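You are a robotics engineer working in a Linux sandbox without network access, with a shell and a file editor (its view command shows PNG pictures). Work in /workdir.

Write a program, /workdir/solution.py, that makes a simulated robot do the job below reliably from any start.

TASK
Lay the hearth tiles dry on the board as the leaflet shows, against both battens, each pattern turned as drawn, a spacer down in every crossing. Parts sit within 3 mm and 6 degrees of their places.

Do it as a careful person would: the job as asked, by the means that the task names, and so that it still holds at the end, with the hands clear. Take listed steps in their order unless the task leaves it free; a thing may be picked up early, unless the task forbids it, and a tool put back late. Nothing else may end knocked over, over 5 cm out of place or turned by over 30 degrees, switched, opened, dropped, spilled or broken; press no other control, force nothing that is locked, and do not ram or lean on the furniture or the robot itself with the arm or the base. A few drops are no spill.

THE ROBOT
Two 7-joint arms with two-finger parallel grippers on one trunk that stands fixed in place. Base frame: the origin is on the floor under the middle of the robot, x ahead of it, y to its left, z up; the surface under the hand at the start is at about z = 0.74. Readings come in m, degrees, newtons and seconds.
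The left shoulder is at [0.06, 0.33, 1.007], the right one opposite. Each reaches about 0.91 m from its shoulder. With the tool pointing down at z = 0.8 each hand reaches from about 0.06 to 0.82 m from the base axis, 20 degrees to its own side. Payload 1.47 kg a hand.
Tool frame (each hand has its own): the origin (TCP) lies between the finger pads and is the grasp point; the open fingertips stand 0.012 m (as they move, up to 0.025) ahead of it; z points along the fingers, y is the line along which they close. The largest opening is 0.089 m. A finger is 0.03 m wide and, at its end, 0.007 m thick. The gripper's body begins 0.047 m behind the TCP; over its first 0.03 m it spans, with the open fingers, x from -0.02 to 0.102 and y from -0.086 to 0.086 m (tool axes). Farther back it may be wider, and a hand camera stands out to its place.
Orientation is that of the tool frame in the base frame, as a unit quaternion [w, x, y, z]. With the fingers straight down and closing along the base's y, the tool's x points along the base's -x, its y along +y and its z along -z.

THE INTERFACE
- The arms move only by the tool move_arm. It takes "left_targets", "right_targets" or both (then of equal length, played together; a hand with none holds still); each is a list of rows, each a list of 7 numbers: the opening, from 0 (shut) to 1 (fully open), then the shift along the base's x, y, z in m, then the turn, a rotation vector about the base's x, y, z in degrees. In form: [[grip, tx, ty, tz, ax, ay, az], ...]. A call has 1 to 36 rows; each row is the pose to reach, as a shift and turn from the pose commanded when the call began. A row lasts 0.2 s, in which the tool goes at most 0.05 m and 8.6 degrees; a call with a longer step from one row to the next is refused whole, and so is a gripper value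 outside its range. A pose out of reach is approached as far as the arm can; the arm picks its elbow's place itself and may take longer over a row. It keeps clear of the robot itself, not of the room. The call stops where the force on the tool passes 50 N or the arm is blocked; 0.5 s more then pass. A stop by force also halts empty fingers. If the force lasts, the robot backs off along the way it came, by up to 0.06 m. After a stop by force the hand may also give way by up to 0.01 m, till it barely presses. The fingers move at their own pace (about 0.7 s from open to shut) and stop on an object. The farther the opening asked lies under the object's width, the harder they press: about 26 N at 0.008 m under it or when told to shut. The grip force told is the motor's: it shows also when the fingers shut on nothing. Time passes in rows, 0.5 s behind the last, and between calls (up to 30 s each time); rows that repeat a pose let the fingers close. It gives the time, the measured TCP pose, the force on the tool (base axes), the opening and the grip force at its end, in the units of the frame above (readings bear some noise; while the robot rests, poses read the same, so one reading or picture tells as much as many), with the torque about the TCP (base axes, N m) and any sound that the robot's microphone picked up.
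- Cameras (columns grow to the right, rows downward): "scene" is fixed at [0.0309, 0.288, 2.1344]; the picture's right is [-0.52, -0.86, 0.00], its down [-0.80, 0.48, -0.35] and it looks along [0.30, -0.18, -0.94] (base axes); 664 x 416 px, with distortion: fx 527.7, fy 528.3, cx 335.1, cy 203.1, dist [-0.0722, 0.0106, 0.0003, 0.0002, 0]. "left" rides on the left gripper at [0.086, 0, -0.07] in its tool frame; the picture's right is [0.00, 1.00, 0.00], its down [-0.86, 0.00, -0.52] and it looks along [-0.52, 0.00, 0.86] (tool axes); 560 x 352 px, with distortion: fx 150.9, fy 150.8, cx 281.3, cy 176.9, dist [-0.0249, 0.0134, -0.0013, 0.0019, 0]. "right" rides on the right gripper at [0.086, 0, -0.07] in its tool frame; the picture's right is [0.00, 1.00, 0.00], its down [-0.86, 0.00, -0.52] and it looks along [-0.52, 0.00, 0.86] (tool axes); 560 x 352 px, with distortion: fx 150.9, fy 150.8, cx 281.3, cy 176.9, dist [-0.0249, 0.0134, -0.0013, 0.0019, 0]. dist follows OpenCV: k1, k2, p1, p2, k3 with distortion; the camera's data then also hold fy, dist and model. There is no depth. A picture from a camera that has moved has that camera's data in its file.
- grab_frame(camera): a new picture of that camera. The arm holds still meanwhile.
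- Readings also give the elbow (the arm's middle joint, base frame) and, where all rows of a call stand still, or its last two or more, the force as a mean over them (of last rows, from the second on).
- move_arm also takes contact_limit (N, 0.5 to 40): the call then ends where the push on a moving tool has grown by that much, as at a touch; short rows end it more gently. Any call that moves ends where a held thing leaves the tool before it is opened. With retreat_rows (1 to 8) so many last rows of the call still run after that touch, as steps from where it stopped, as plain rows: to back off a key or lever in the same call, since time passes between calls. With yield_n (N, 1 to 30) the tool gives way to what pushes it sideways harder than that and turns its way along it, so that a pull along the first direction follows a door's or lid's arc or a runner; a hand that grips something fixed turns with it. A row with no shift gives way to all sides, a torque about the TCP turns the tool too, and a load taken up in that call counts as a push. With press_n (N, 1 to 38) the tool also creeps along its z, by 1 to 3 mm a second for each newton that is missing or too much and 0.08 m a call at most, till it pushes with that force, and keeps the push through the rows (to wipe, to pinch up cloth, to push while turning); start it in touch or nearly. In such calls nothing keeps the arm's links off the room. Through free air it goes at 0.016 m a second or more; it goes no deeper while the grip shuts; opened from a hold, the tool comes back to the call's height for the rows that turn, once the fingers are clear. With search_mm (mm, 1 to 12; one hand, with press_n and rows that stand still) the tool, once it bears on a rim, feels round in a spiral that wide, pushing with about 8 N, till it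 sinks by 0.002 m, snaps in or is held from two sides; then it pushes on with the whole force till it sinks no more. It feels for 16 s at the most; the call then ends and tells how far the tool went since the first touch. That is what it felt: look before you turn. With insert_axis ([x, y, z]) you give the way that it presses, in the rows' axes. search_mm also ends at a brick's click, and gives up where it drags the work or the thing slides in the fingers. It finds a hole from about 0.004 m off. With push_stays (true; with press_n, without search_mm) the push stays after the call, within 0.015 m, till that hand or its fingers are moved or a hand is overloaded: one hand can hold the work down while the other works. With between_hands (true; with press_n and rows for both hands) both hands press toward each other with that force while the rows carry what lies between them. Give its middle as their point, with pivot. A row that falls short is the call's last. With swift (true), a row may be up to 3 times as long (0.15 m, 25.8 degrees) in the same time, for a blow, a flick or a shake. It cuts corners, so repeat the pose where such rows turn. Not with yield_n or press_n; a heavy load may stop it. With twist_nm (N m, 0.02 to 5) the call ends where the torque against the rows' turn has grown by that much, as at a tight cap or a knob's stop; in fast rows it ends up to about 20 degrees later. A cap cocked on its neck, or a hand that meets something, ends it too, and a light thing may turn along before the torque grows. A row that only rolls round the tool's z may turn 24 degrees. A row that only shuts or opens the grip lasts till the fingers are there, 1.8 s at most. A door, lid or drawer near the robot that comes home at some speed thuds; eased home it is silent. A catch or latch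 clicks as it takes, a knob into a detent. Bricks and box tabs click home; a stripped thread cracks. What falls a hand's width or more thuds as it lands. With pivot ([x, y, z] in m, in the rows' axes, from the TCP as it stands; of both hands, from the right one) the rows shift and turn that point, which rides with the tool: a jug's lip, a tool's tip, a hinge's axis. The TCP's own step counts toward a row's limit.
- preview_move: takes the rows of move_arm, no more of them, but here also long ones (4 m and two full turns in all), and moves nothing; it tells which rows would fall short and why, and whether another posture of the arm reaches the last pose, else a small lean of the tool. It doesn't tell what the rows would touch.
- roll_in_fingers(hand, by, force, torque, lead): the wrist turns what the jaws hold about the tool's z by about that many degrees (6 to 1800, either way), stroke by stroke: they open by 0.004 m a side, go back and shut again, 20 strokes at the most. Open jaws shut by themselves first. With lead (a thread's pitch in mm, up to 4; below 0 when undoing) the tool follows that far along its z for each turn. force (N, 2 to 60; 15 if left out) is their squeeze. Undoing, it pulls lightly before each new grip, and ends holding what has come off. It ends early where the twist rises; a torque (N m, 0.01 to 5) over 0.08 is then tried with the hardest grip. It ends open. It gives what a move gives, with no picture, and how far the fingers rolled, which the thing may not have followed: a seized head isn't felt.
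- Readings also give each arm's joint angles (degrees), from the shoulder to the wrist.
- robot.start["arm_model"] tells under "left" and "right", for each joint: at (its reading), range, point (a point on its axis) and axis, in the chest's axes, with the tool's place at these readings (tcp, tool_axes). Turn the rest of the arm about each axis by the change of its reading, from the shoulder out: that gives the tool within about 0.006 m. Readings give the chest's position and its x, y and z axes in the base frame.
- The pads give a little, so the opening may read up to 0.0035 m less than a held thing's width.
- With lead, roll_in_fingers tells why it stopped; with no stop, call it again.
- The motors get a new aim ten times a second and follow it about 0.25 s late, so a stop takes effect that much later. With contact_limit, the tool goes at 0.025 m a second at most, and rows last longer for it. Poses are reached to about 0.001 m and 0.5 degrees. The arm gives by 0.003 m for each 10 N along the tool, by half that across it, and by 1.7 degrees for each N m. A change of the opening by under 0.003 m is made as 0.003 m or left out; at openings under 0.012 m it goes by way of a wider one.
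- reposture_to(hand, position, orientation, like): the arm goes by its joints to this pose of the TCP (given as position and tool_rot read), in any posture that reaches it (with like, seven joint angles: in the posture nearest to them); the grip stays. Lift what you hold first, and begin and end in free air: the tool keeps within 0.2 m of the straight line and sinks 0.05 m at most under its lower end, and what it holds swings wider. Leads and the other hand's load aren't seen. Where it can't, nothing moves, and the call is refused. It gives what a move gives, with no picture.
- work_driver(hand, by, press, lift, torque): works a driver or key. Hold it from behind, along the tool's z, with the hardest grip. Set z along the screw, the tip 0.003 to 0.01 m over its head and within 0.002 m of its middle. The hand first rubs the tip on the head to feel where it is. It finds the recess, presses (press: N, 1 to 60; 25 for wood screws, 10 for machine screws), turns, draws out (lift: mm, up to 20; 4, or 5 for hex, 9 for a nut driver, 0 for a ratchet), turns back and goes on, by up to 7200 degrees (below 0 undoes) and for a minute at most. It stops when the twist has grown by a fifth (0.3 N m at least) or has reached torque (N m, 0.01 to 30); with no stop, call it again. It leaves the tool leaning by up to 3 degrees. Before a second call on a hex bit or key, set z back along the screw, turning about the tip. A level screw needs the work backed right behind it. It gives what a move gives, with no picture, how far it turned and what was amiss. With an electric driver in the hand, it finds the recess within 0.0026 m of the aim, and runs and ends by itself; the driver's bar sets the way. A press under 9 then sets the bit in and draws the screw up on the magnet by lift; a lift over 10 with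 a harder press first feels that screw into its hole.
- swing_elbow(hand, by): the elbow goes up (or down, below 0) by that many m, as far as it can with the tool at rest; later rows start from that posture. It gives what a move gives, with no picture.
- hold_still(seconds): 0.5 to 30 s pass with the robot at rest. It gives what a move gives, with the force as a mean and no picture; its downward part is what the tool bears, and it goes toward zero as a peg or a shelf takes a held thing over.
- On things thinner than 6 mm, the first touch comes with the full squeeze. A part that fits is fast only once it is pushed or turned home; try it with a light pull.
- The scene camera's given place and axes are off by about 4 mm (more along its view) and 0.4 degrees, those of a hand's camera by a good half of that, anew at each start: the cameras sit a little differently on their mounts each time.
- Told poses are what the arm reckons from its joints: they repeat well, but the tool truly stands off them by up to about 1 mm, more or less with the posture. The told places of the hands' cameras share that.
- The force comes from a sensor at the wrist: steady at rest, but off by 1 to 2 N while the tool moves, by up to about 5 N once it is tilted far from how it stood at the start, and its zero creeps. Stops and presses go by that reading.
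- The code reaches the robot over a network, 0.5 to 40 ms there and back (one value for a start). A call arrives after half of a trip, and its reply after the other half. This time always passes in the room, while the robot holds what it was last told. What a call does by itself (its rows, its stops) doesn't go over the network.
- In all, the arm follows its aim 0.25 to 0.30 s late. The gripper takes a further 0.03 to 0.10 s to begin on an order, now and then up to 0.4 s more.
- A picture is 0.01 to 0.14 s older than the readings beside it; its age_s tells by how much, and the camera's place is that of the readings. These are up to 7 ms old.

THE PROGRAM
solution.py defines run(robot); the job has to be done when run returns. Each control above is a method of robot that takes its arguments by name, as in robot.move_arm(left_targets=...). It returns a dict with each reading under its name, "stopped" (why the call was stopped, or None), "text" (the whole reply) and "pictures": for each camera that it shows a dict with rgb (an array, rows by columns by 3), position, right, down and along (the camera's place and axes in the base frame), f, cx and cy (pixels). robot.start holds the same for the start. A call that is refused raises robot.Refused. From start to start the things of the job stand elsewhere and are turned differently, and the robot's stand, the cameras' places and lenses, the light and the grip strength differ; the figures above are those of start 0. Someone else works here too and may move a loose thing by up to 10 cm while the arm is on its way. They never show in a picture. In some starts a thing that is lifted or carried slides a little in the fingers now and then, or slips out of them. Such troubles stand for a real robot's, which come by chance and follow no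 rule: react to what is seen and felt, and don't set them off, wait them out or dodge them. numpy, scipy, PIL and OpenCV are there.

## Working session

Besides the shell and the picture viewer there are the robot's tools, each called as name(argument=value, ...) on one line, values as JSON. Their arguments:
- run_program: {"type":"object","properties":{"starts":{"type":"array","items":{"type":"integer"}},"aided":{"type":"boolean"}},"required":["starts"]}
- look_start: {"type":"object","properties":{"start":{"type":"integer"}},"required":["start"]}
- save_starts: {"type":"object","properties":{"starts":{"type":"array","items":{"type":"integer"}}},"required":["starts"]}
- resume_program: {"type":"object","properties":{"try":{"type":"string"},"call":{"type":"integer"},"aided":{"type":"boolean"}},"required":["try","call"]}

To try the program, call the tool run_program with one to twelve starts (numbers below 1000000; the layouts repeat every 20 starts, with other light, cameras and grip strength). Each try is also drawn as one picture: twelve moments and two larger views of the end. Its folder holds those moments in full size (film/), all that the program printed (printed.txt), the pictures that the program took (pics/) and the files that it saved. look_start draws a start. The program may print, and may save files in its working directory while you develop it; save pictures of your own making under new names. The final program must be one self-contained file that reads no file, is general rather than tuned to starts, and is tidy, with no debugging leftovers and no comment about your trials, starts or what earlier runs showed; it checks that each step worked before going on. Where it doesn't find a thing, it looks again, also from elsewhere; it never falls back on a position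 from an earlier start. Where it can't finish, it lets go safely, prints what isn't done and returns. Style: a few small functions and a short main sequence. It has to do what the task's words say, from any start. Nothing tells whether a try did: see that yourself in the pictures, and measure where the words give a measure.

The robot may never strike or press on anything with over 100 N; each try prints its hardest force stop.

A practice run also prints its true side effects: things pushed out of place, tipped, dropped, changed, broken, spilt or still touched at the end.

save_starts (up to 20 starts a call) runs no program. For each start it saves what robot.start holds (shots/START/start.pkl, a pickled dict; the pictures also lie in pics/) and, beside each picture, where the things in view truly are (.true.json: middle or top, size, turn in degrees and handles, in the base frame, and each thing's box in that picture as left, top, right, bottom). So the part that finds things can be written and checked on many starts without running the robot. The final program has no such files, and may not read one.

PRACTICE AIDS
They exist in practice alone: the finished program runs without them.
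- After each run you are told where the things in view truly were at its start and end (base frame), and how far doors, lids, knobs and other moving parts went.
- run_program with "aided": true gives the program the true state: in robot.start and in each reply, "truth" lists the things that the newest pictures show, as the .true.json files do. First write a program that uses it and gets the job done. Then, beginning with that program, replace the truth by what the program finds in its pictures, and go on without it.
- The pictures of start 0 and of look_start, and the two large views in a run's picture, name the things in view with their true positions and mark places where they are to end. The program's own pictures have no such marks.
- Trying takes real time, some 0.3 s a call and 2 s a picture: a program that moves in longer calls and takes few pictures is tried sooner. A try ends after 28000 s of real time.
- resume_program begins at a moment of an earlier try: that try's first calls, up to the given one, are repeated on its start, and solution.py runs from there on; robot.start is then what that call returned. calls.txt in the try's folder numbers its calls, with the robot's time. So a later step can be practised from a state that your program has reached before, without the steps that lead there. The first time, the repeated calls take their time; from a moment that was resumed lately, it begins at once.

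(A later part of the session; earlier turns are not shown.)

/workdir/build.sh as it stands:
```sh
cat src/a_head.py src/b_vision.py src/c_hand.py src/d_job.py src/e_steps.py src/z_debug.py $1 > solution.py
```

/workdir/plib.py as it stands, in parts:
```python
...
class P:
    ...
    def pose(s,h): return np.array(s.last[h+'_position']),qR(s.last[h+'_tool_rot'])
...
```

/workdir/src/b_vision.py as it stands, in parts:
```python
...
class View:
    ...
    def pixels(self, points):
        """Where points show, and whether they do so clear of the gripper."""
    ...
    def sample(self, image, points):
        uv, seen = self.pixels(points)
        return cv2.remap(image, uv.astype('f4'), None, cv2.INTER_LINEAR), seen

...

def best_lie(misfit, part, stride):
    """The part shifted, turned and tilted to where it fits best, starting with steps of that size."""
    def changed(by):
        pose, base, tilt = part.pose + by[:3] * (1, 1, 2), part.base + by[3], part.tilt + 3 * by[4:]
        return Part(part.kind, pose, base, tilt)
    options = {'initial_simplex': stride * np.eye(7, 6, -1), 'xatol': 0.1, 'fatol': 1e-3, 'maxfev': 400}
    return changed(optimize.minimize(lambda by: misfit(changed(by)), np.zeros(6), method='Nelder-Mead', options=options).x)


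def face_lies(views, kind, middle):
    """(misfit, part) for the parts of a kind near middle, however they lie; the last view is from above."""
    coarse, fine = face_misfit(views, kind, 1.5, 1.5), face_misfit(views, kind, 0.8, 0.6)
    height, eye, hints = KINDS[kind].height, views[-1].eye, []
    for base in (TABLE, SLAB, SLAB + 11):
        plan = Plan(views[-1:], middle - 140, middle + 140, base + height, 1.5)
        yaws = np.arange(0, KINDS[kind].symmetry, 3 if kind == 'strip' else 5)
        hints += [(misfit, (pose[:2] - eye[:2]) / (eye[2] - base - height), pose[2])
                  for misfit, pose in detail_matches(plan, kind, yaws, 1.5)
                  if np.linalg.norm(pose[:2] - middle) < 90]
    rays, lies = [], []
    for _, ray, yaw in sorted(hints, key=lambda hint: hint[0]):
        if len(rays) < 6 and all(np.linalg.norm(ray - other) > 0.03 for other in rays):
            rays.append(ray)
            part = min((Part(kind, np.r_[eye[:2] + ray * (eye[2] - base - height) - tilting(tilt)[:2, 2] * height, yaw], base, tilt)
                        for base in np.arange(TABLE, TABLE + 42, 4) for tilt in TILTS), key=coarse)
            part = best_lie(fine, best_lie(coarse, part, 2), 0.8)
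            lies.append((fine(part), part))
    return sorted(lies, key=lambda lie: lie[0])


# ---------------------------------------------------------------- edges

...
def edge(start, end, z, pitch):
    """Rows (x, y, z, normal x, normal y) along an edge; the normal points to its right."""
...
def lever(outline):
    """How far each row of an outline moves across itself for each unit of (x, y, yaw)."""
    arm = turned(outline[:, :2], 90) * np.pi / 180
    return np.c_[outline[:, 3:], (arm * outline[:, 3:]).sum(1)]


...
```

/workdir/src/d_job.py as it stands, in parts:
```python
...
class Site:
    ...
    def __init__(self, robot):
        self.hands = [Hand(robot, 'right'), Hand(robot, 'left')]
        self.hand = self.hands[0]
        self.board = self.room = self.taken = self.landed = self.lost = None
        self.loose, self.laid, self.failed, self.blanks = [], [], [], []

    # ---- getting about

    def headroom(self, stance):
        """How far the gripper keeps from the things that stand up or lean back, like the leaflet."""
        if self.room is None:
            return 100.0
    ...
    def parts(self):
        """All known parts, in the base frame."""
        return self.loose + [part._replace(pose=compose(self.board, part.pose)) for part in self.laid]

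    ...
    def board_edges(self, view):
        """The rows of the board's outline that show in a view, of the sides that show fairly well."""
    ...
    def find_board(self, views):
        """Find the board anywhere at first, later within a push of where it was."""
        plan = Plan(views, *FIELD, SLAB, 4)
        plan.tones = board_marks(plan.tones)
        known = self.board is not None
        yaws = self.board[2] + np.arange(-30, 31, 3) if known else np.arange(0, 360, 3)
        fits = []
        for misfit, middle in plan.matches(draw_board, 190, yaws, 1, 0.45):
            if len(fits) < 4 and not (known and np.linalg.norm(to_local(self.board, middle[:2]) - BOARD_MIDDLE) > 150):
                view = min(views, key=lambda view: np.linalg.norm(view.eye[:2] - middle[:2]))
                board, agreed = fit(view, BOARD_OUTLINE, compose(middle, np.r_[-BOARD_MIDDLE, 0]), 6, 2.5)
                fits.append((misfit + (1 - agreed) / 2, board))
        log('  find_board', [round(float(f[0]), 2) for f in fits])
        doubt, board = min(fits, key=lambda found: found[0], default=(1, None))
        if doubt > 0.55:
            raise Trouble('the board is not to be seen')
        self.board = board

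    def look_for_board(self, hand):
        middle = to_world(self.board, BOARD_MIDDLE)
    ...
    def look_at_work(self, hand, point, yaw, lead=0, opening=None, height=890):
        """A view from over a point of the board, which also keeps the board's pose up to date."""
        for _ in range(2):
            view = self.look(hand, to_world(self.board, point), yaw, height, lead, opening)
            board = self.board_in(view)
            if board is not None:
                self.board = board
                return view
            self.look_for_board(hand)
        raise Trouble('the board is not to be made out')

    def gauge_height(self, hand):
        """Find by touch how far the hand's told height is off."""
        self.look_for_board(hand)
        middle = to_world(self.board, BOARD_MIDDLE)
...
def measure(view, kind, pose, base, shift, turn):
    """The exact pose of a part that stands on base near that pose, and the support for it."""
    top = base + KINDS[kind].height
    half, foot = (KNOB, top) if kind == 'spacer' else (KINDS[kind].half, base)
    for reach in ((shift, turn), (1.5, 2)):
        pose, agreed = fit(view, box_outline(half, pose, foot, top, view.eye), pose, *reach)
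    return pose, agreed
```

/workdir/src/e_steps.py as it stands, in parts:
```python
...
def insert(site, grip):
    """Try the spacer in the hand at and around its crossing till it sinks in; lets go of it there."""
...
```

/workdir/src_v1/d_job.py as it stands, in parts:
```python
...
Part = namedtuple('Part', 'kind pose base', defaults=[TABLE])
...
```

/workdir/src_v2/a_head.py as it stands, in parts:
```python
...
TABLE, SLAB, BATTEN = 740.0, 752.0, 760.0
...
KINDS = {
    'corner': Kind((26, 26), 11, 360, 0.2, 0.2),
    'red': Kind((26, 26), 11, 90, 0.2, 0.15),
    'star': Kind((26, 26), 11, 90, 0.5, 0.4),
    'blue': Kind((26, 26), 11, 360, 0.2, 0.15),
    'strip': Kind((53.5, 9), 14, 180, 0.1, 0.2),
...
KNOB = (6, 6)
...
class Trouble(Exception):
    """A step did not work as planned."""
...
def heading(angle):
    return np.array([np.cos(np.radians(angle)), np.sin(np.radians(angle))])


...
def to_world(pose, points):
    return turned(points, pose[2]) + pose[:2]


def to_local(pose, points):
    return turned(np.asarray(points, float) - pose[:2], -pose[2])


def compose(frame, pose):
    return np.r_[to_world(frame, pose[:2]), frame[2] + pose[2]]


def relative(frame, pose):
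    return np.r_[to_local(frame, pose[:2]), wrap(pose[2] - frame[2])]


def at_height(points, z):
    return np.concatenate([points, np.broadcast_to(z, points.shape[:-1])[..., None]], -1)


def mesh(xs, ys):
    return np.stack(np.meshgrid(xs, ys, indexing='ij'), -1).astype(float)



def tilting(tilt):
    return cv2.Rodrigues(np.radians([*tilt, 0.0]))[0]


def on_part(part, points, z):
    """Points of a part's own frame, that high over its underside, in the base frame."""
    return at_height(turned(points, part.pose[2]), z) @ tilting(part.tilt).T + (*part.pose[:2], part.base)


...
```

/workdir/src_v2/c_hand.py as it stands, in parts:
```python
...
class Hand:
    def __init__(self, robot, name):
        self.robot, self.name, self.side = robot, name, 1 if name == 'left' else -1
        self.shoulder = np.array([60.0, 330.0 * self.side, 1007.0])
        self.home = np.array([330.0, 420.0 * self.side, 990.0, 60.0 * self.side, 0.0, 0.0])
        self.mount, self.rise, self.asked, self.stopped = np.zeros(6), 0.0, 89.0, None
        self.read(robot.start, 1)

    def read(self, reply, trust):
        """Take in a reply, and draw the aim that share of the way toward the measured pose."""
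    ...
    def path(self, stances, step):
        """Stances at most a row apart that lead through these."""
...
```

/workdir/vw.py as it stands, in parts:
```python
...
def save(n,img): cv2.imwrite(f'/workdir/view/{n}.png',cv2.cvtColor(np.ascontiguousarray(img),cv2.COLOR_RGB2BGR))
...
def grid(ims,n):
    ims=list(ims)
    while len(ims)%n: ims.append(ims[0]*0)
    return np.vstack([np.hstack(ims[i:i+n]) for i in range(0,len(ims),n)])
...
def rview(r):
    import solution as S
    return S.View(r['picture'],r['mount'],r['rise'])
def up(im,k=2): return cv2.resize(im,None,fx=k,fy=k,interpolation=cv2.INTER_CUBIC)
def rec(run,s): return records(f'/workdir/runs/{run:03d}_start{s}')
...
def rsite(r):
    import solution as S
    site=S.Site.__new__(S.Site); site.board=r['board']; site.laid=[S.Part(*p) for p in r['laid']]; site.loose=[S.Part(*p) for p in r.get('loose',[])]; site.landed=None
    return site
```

run_program(starts=[10,4], aided=true)

```text
start 10: the program ran to its end; ended at 206 s after 115 calls; force stops 0; side effects: none; picture: runs/026_start10/film.png
truly, at the start (base frame, m): tile layout board middle [0.463, -0.055, 0.75], turned 5.0 degrees; black and red corner tile middle [0.46, 0.215, 0.745], turned -88.0 degrees; plain red tile middle [0.314, 0.175, 0.745], turned -13.0 degrees; plain red tile middle [0.276, -0.293, 0.745], turned -122.0 degrees; black and red corner tile middle [0.373, -0.257, 0.745], turned 20.0 degrees; beige star tile middle [0.623, -0.33, 0.745], turned 81.0 degrees; blue half rosette tile middle [0.585, 0.157, 0.745], turned -97.0 degrees; blue half rosette tile middle [0.478, -0.228, 0.745], turned 0.0 degrees; beige star tile middle [0.356, 0.266, 0.745], turned -88.0 degrees; black and red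 corner tile middle [0.48, 0.131, 0.745], turned -15.0 degrees; plain red tile middle [0.607, 0.265, 0.745], turned 108.0 degrees; plain red tile middle [0.455, -0.374, 0.745], turned 3.0 degrees; black and red corner tile middle [0.577, -0.233, 0.745], turned -2.0 degrees; green tile spacer middle [0.396, 0.167, 0.753], turned 173.0 degrees; green tile spacer middle [0.269, 0.056, 0.753], turned -179.0 degrees; green tile spacer middle [0.277, 0.007, 0.753], turned 94.0 degrees
truly, at the end (base frame, m): tile layout board middle [0.463, -0.055, 0.75], turned 5.0 degrees; black and red corner tile middle [0.46, 0.215, 0.745], turned -88.0 degrees; plain red tile middle [0.314, 0.175, 0.745], turned -13.0 degrees; plain red tile middle [0.276, -0.293, 0.745], turned -122.0 degrees; black and red corner tile middle [0.373, -0.257, 0.745], turned 20.0 degrees; beige star tile middle [0.623, -0.33, 0.745], turned 81.0 degrees; blue half rosette tile middle [0.585, 0.157, 0.745], turned -97.0 degrees; blue half rosette tile middle [0.478, -0.228, 0.745], turned 0.0 degrees; beige star tile middle [0.356, 0.266, 0.745], turned -88.0 degrees; black and red corner tile middle [0.48, 0.131, 0.745], turned -15.0 degrees; plain red tile middle [0.607, 0.265, 0.745], turned 108.0 degrees; plain red tile middle [0.455, -0.374, 0.745], turned 3.0 degrees; black and red corner tile middle [0.577, -0.233, 0.745], turned -2.0 degrees; green tile spacer middle [0.396, 0.167, 0.753], turned 173.0 degrees; green tile spacer middle [0.269, 0.056, 0.753], turned -179.0 degrees; green tile spacer middle [0.277, 0.007, 0.753], turned 94.0 degrees

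start 4: the program ran to its end; ended at 195 s after 113 calls; force stops 0; side effects: none; picture: runs/026_start4/film.png
truly, at the start (base frame, m): tile layout board middle [0.585, -0.06, 0.75], turned -86.0 degrees; black and red corner tile middle [0.551, 0.265, 0.745], turned -23.0 degrees; plain red tile middle [0.465, 0.173, 0.745], turned -4.0 degrees; plain red tile middle [0.483, -0.334, 0.745], turned -113.0 degrees; black and red corner tile middle [0.467, -0.246, 0.745], turned -2.0 degrees; beige star tile middle [0.794, -0.383, 0.745], turned 20.0 degrees; blue half rosette tile middle [0.65, 0.155, 0.745], turned -115.0 degrees; blue half rosette tile middle [0.573, -0.293, 0.745], turned -5.0 degrees; beige star tile middle [0.453, 0.286, 0.745], turned 179.0 degrees; black and red corner tile middle [0.545, 0.157, 0.745], turned -82.0 degrees; plain red tile middle [0.661, 0.317, 0.745], turned -70.0 degrees; plain red tile middle [0.684, -0.356, 0.745], turned 144.0 degrees; black and red corner tile middle [0.685, -0.259, 0.745], turned -6.0 degrees; green tile spacer middle [0.427, 0.099, 0.753], turned -80.0 degrees; green tile spacer middle [0.355, 0.03, 0.753], turned 42.0 degrees; green tile spacer middle [0.35, -0.024, 0.753], turned -93.0 degrees
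truly, at the end (base frame, m): tile layout board middle [0.585, -0.06, 0.75], turned -86.0 degrees; black and red corner tile middle [0.551, 0.265, 0.745], turned -23.0 degrees; plain red tile middle [0.465, 0.173, 0.745], turned -4.0 degrees; plain red tile middle [0.483, -0.334, 0.745], turned -113.0 degrees; black and red corner tile middle [0.467, -0.246, 0.745], turned -2.0 degrees; blue half rosette tile middle [0.65, 0.155, 0.745], turned -115.0 degrees; blue half rosette tile middle [0.573, -0.293, 0.745], turned -5.0 degrees; beige star tile middle [0.453, 0.286, 0.745], turned 179.0 degrees; black and red corner tile middle [0.545, 0.157, 0.745], turned -82.0 degrees; plain red tile middle [0.661, 0.317, 0.745], turned -70.0 degrees; plain red tile middle [0.684, -0.356, 0.745], turned 144.0 degrees; black and red corner tile middle [0.685, -0.259, 0.745], turned -6.0 degrees; green tile spacer middle [0.427, 0.099, 0.753], turned -80.0 degrees; green tile spacer middle [0.355, 0.03, 0.753], turned 42.0 degrees; green tile spacer middle [0.35, -0.024, 0.753], turned -93.0 degrees; green tile spacer middle [0.403, -0.024, 0.753], turned -83.0 degrees
```

```bash
cd /workdir; grep -v find_board runs/026_start*/log.txt | cut -d: -f2-
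```

```text
[11] survey [349.51  30.52   4.51] {'corner': 4, 'red': 4, 'star': 2, 'blue': 2, 'strip': 2, 'spacer': 6}
[35]   residuals [0.12, 0.15, 0.15, 0.2, 0.09, 0.14, 0.07, 0.16, 0.12]
[35] gauge left 0.30 [ 0.57  0.16  1.04  0.06 -0.2  -0.  ] 1.00
[46] corner [0.43 0.1  0.15] [[0.3, 0.1], [-0.6, -0.1], [0.3, 0.1], [0.4, 0.1], [-0.4, -0.1]]
[61] board [0.33 0.39 0.07] [464.09 -54.81   4.59] [[0.7, 0.2], [-0.3, 0.1], [0.3, -0.8], [-0.0, 0.3], [-0.2, -0.3], [-0.2, 0.4], [-0.2, -0.0]]
[86]   residuals [0.18, 0.09, 0.1, 0.16, 0.17, 0.19, 0.09, 0.13, 0.12]
[86] gauge right 0.40 [-1.79  0.14  3.75 -0.02  0.05 -0.11] 1.00
[97] corner [0.27 0.55 0.09] [[0.3, 0.7], [-0.2, 0.4], [0.3, 0.2], [-0.0, -0.8], [-0.4, -0.5]]
[100]   board right [-0.01 -3.04 -0.19] 1.00 37
[100]   UNFOLD right [-115.0, -24.5, 153.3, 113.4, 15.0, 45.5, -152.1]
[104]   board right [-2.87  0.61 -0.05] 1.00 25
[110]   board right [ 0.72 -1.82  0.08] 0.97 38
[115] board [0.95 0.63 0.07] [463.28 -54.88   4.38] [[2.2, -0.8], [-0.8, -0.5], [-0.3, 0.1], [-0.7, 1.2], [0.3, -0.4], [-0.3, 0.5], [-0.3, -0.0]]
[11] survey [670.58  56.07 274.17] {'corner': 4, 'red': 4, 'star': 2, 'blue': 2, 'strip': 2, 'spacer': 6}
[35]   residuals [0.07, 0.1, 0.1, 0.12, 0.12, 0.12, 0.09, 0.16, 0.11]
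[35] gauge left 0.00 [-0.73  1.38  3.33  0.07 -0.5   0.02] 1.00
[46] corner [0.14 0.23 0.15] [[-0.1, 0.0], [0.0, -0.0], [-0.2, 0.2], [0.1, -0.4], [0.2, 0.2]]
[49]   board left [-3.89 -1.14  0.03] 0.95 39
[61] board [0.23 0.27 0.07] [584.84 -60.05 274.23] [[0.1, 0.1], [0.1, 0.6], [0.2, -0.1], [-0.3, -0.2], [-0.1, -0.2], [-0.4, 0.2], [0.3, -0.3]]
[86]   residuals [0.1, 0.07, 0.13, 0.08, 0.15, 0.09, 0.08, 0.17, 0.09]
[86] gauge right 0.40 [-2.06  1.62 -0.64  0.09  0.06  0.  ] 1.00
[97] corner [0.21 0.16 0.06] [[-0.2, -0.3], [0.0, 0.1], [0.2, 0.1], [-0.3, -0.1], [0.3, 0.2]]
[100]   board right [-0.   -2.48 -0.24] 0.97 37
[113] board [0.25 0.72 0.09] [584.69 -59.26 274.22] [[-0.4, 1.7], [0.2, 0.1], [0.4, -0.6], [-0.1, -0.3], [-0.2, -0.4], [0.1, -0.1], [-0.0, -0.5]]
```

```bash
cd /workdir && cat > t13.py <<'E'
import sys; sys.path.insert(0,'/workdir')
import vw, numpy as np, cv2, solution as S
run,s,hand=int(sys.argv[1]),int(sys.argv[2]),sys.argv[3]
R=[r for r in vw.rec(run,s) if r['label']=='board' and r['hand']==hand]
B=np.median([S.compose(r['board'],np.r_[S.BOARD_MIDDLE,0]) for r in R],0); B=S.compose(B,np.r_[-S.BOARD_MIDDLE,0])
ims=[]
span=np.arange(-10,10,0.2)
for r in R:
    v=vw.rview(r); row=[]
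    sides=[((-22,-208),(238,-208),752),((238,-208),(238,24),752),((238,24),(-22,24),760),((-22,24),(-22,-208),760),((0,0),(238,0),760),((0,-208),(0,0),760)]
    for a,b,z in sides:
        o=S.edge(a,b,z,1.25)
        g=o[:,None,:2]+o[:,None,3:]*span[:,None]
        im,seen=v.sample(v.rgb,S.at_height(S.to_world(B,g),z))
        im=(im*seen[...,None]/255)**0.8*330
        im=cv2.resize(im.clip(0,255).astype('u1'),(100,200))
        im[::12,50]=(255,0,0)
        row.append(np.pad(im,((2,2),(2,2),(0,0))))
    im=np.hstack(row); cv2.putText(im,f"{r['call']} {S.to_local(B,v.eye[:2]).round()} {S.relative(B,r['board'])}",(5,15),0,0.45,(255,255,0))
    ims.append(im)
vw.save('x',vw.grid(ims,2))
E
python t13.py 26 10 right
```

```text
(no output)
```

View /workdir/view/x.png

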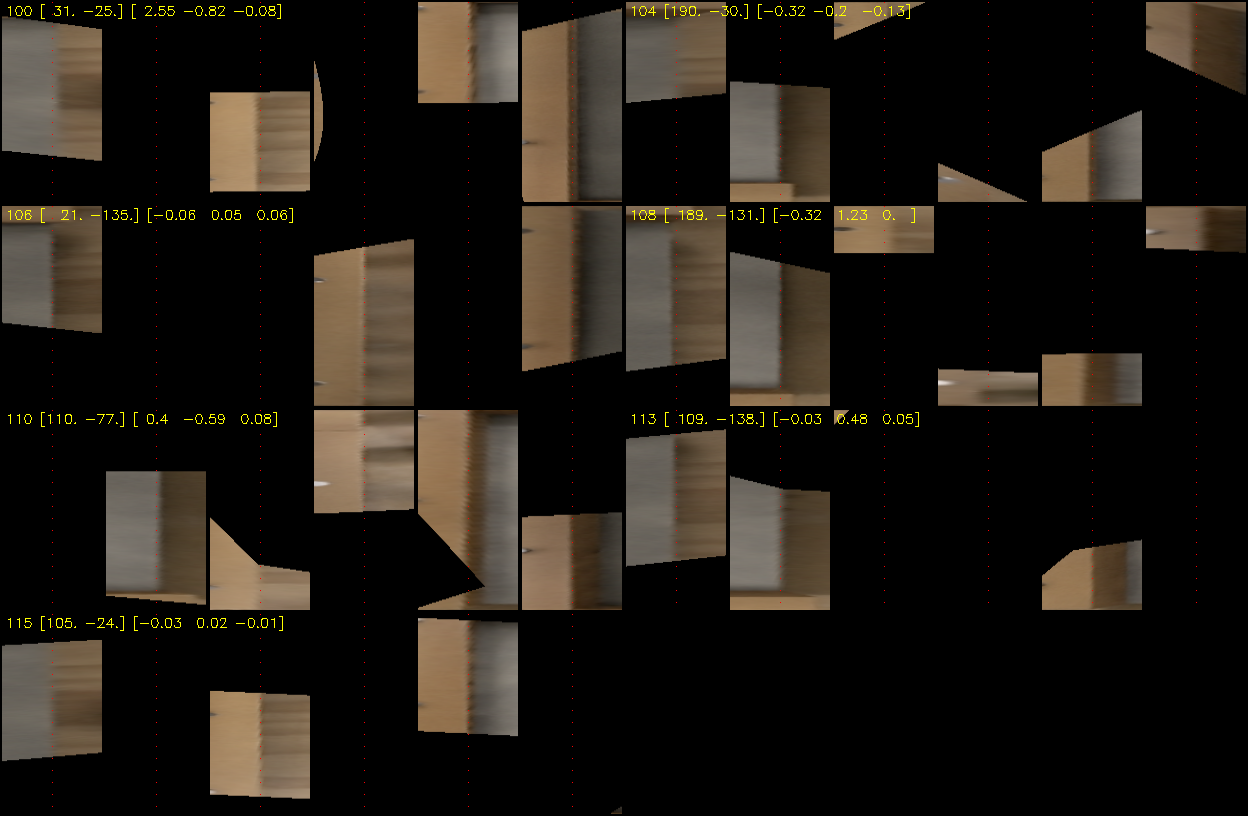

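```bash
cd /workdir
python - <<'E'
p='src/b_vision.py'; s=open(p).read()
a=s.index('def best_lie('); b=s.index('def face_lies(')
s=s[:a]+'''def lying(kind, middle, yaw, tilt):
    """The part that has its middle at that point."""
    foot = middle - tilting(tilt)[:, 2] * KINDS[kind].height / 2
    return Part(kind, np.r_[foot[:2], yaw], foot[2], tilt)


def middle_of(part):
    return on_part(part, np.zeros(2), KINDS[part.kind].height / 2)


def best_lie(misfit, part, stride):
    """The part shifted, turned and tilted to where it fits best, starting with steps of that size."""
    def changed(by):
        turns = np.degrees(by[3:] * 1.3 / KINDS[part.kind].half[0])
        return lying(part.kind, middle_of(part) + by[:3], part.pose[2] + turns[2], part.tilt + turns[:2])
    options = {'initial_simplex': stride * np.eye(7, 6, -1), 'xatol': 0.1, 'fatol': 1e-3, 'maxfev': 400}
    return changed(optimize.minimize(lambda by: misfit(changed(by)), np.zeros(6), method='Nelder-Mead', options=options).x)


'''+s[b:]
a=s.index('# ---------------------------------------------------------------- edges')
s=s[:a]+'''def spacer_pieces():
    """The corners of a spacer's knob, disc and two blades."""
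    square, ring = mesh((-1, 1), (-1, 1)).reshape(-1, 2), 11 * heading(np.arange(0, 360, 22.5)).T
    return [np.r_[at_height(outline, low), at_height(outline, high)] for outline, low, high in (
        (square * KNOB, 11, 26), (ring, 8.6, 11), (square * (11, 1), 0, 8.6), (square * (1, 11), 0, 8.6))]


def silhouette(view, spacers, corner, size):
    """Where these spacers show in a part of a view that is enlarged threefold."""
    canvas = np.zeros(size[::-1], 'u1')
    for part in spacers:
        for piece in SPACER_PIECES:
            uv = view.pixels(on_part(part, piece[:, :2], piece[:, 2]))[0]
            cv2.fillConvexPoly(canvas, cv2.convexHull((16 * (3 * (uv - corner) + 1)).astype('i4')), 1, shift=4)
    return canvas


def greenness(view, known):
    """How green a view's pixels are, from 0 to 1; 0.5 where a known spacer hides what lies behind."""
    green = ((view.tones[..., 1] - view.tones[..., 0] - 0.3) / 0.5).clip(0, 1)
    hidden = cv2.dilate(silhouette(view, known, 0, 3 * np.array(green.shape[::-1]))[1::3, 1::3], np.ones((5, 5)))
    return np.where(hidden & (green > 0), 0.5, green).astype('f4'), hidden


def spacer_lies(views, middle, known):
    """(misfit, part) for a spacer near middle that is none of the known ones, however it lies."""
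    greens = [greenness(view, known) for view in views]
    flat = mesh(*(np.arange(value - 90, value + 90, 2) for value in middle))
    grid = np.concatenate([at_height(flat, z) for z in np.arange(TABLE + 4, TABLE + 44, 2)])
    shared = sum(np.multiply(*view.sample(green * (1 - 0.5 * hidden), grid)) for view, (green, hidden) in zip(views, greens))
    shared = ndimage.gaussian_filter(shared.reshape(-1, *flat.shape[:2]) ** 2, 2.5)
    centre, windows = grid.reshape(-1, 3)[shared.argmax()], []
    for view, (green, hidden) in zip(views, greens):
        corner = (view.pixels(centre)[0].astype(int) - 25).clip(0, np.array(green.shape[::-1]) - 50)
        window = np.s_[corner[1]:corner[1] + 50, corner[0]:corner[0] + 50]
        windows.append((view, corner, *(cv2.resize(image[window], None, fx=3, fy=3) for image in (green, 1 - hidden))))

    def misfit(part):
        likeness = 0
        for view, corner, green, free in windows:
            shape = silhouette(view, [part], corner, (150, 150))
            likeness += 2 * (shape * green * free).sum() / ((shape * free).sum() + (green * free).sum() + 300)
        return 1 - likeness / len(windows)

    lies = [lying('spacer', centre, yaw, (0.0, 0.0)) for yaw in (0, 30, 60)] + [lying('spacer', centre, 0, (179.0, 0.0))]
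    lies += [lying('spacer', centre, way, 108 * heading(way)) for way in range(0, 360, 30)]
    lies = [best_lie(misfit, best_lie(misfit, part, 3), 1.5) for part in sorted(lies, key=misfit)[:6]]
    return sorted(((misfit(part), part) for part in lies), key=lambda lie: lie[0])


SPACER_PIECES = spacer_pieces()


'''+s[a:]
open(p,'w').write(s)

p='src/c_hand.py'; s=open(p).read()
s=s.replace("""        self.mount, self.rise, self.asked, self.stopped = np.zeros(6), 0.0, 89.0, None
""","""        self.mount, self.rise, self.asked, self.stopped = np.zeros(6), 0.0, 89.0, None
        self.board = self.evidence = None
""")
open(p,'w').write(s)

p='src/d_job.py'; s=open(p).read()
s=s.replace("""        self.board = self.room = self.taken = self.landed = self.lost = None
        self.loose, self.laid, self.failed, self.blanks = [], [], [], []
""","""        self.room = self.taken = self.landed = self.lost = None
        self.loose, self.laid, self.failed, self.blanks = [], [], [], []

    @property
    def board(self):
        \"\"\"The board's pose as the hand at work has it; the two arms reckon a little differently.\"\"\"
        return self.hand.board
""")
s=s.replace("""            raise Trouble('the board is not to be seen')
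        self.board = board
""","""            raise Trouble('the board is not to be seen')
        for hand in self.hands:
            hand.board, hand.evidence = board, np.eye(3)
""")
s=s.replace("""            if board is not None:
                self.board = board
                return view
""","""            if board is not None:
                rows = self.board_edges(view)
                distances = np.linalg.norm(at_height(to_world(board, rows[:, :2]), SLAB) - view.eye, axis=1)
                arms = lever(rows) * (200 / distances[:, None]) ** 2
                hand.evidence = 0.6 * hand.evidence + arms.T @ arms + np.eye(3)
                change = np.linalg.solve(hand.evidence, arms.T @ arms @ relative(hand.board, board))
                hand.board = compose(hand.board, change)
                return view
""")
s=s.replace("""    half, foot = (KNOB, top) if kind == 'spacer' else (KINDS[kind].half, base)
""","""    half, foot = KNOB if kind == 'spacer' else KINDS[kind].half, top if kind in ('spacer', 'strip') else base
""")
open(p,'w').write(s)
E
sed -i 's/site=S.Site.__new__(S.Site); site.board=r\[.board.\];/site=S.Site.__new__(S.Site); site.hand=type("H",(),dict(board=r["board"],name=r["hand"]))();/' vw.py
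sh build.sh; cat > /tmp/v.py <<'E'
import sys,time; sys.path.insert(0,'/workdir')
import vw, numpy as np, cv2, solution as S
R=[r for r in vw.rec(24,17) if r['label']=='stray' and r['kind']=='spacer']
site=vw.rsite(R[0]); views=[vw.rview(r) for r in R]
known=[p for p in site.parts() if p.kind=='spacer']
t=time.time(); L=S.spacer_lies(views,R[0]['pose'],known); print(time.time()-t)
for m,p in L: print(round(m,3),p.pose,round(p.base,1),np.round(p.tilt))
print([ (t['centre'],t['yaw']) for t in R[-1]['truth'] if 'spacer' in t['name']])
ims=[]
for v in views:
    p=L[0][1]; c=v.pixels(S.middle_of(p))[0].astype(int)-40; c=c.clip(0)
    im=cv2.resize(v.rgb[c[1]:c[1]+80,c[0]:c[0]+80],None,fx=3,fy=3).astype('u1')
    sil=S.silhouette(v,[p],c,(240,240)); im=vw.up(im); 
    cv2.drawContours(im,[k*2 for k in cv2.findContours(sil,cv2.RETR_LIST,cv2.CHAIN_APPROX_NONE)[0]],-1,(255,255,0))
    ims.append(im)
vw.save('x',vw.grid(ims,3))
E
python /tmp/v.py
```

```text
1.5934572219848633
0.114 [439.58  85.77 -23.21] 739.0 [1. 1.]
0.115 [439.48  85.51  68.25] 739.2 [0. 2.]
0.115 [439.59  85.7  -24.06] 739.4 [1. 2.]
0.133 [440.87  84.08 219.58] 760.7 [-147.  -89.]
0.136 [440.18  84.23 -20.52] 761.3 [185.   2.]
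0.145 [440.89  86.09 383.38] 760.7 [ 129. -117.]
[([0.399, 0.187, 0.753], -44.0), ([0.439, 0.086, 0.753], -112.0), ([0.644, 0.042, 0.768], 86.0), ([0.382, 0.047, 0.753], 72.0)]
```

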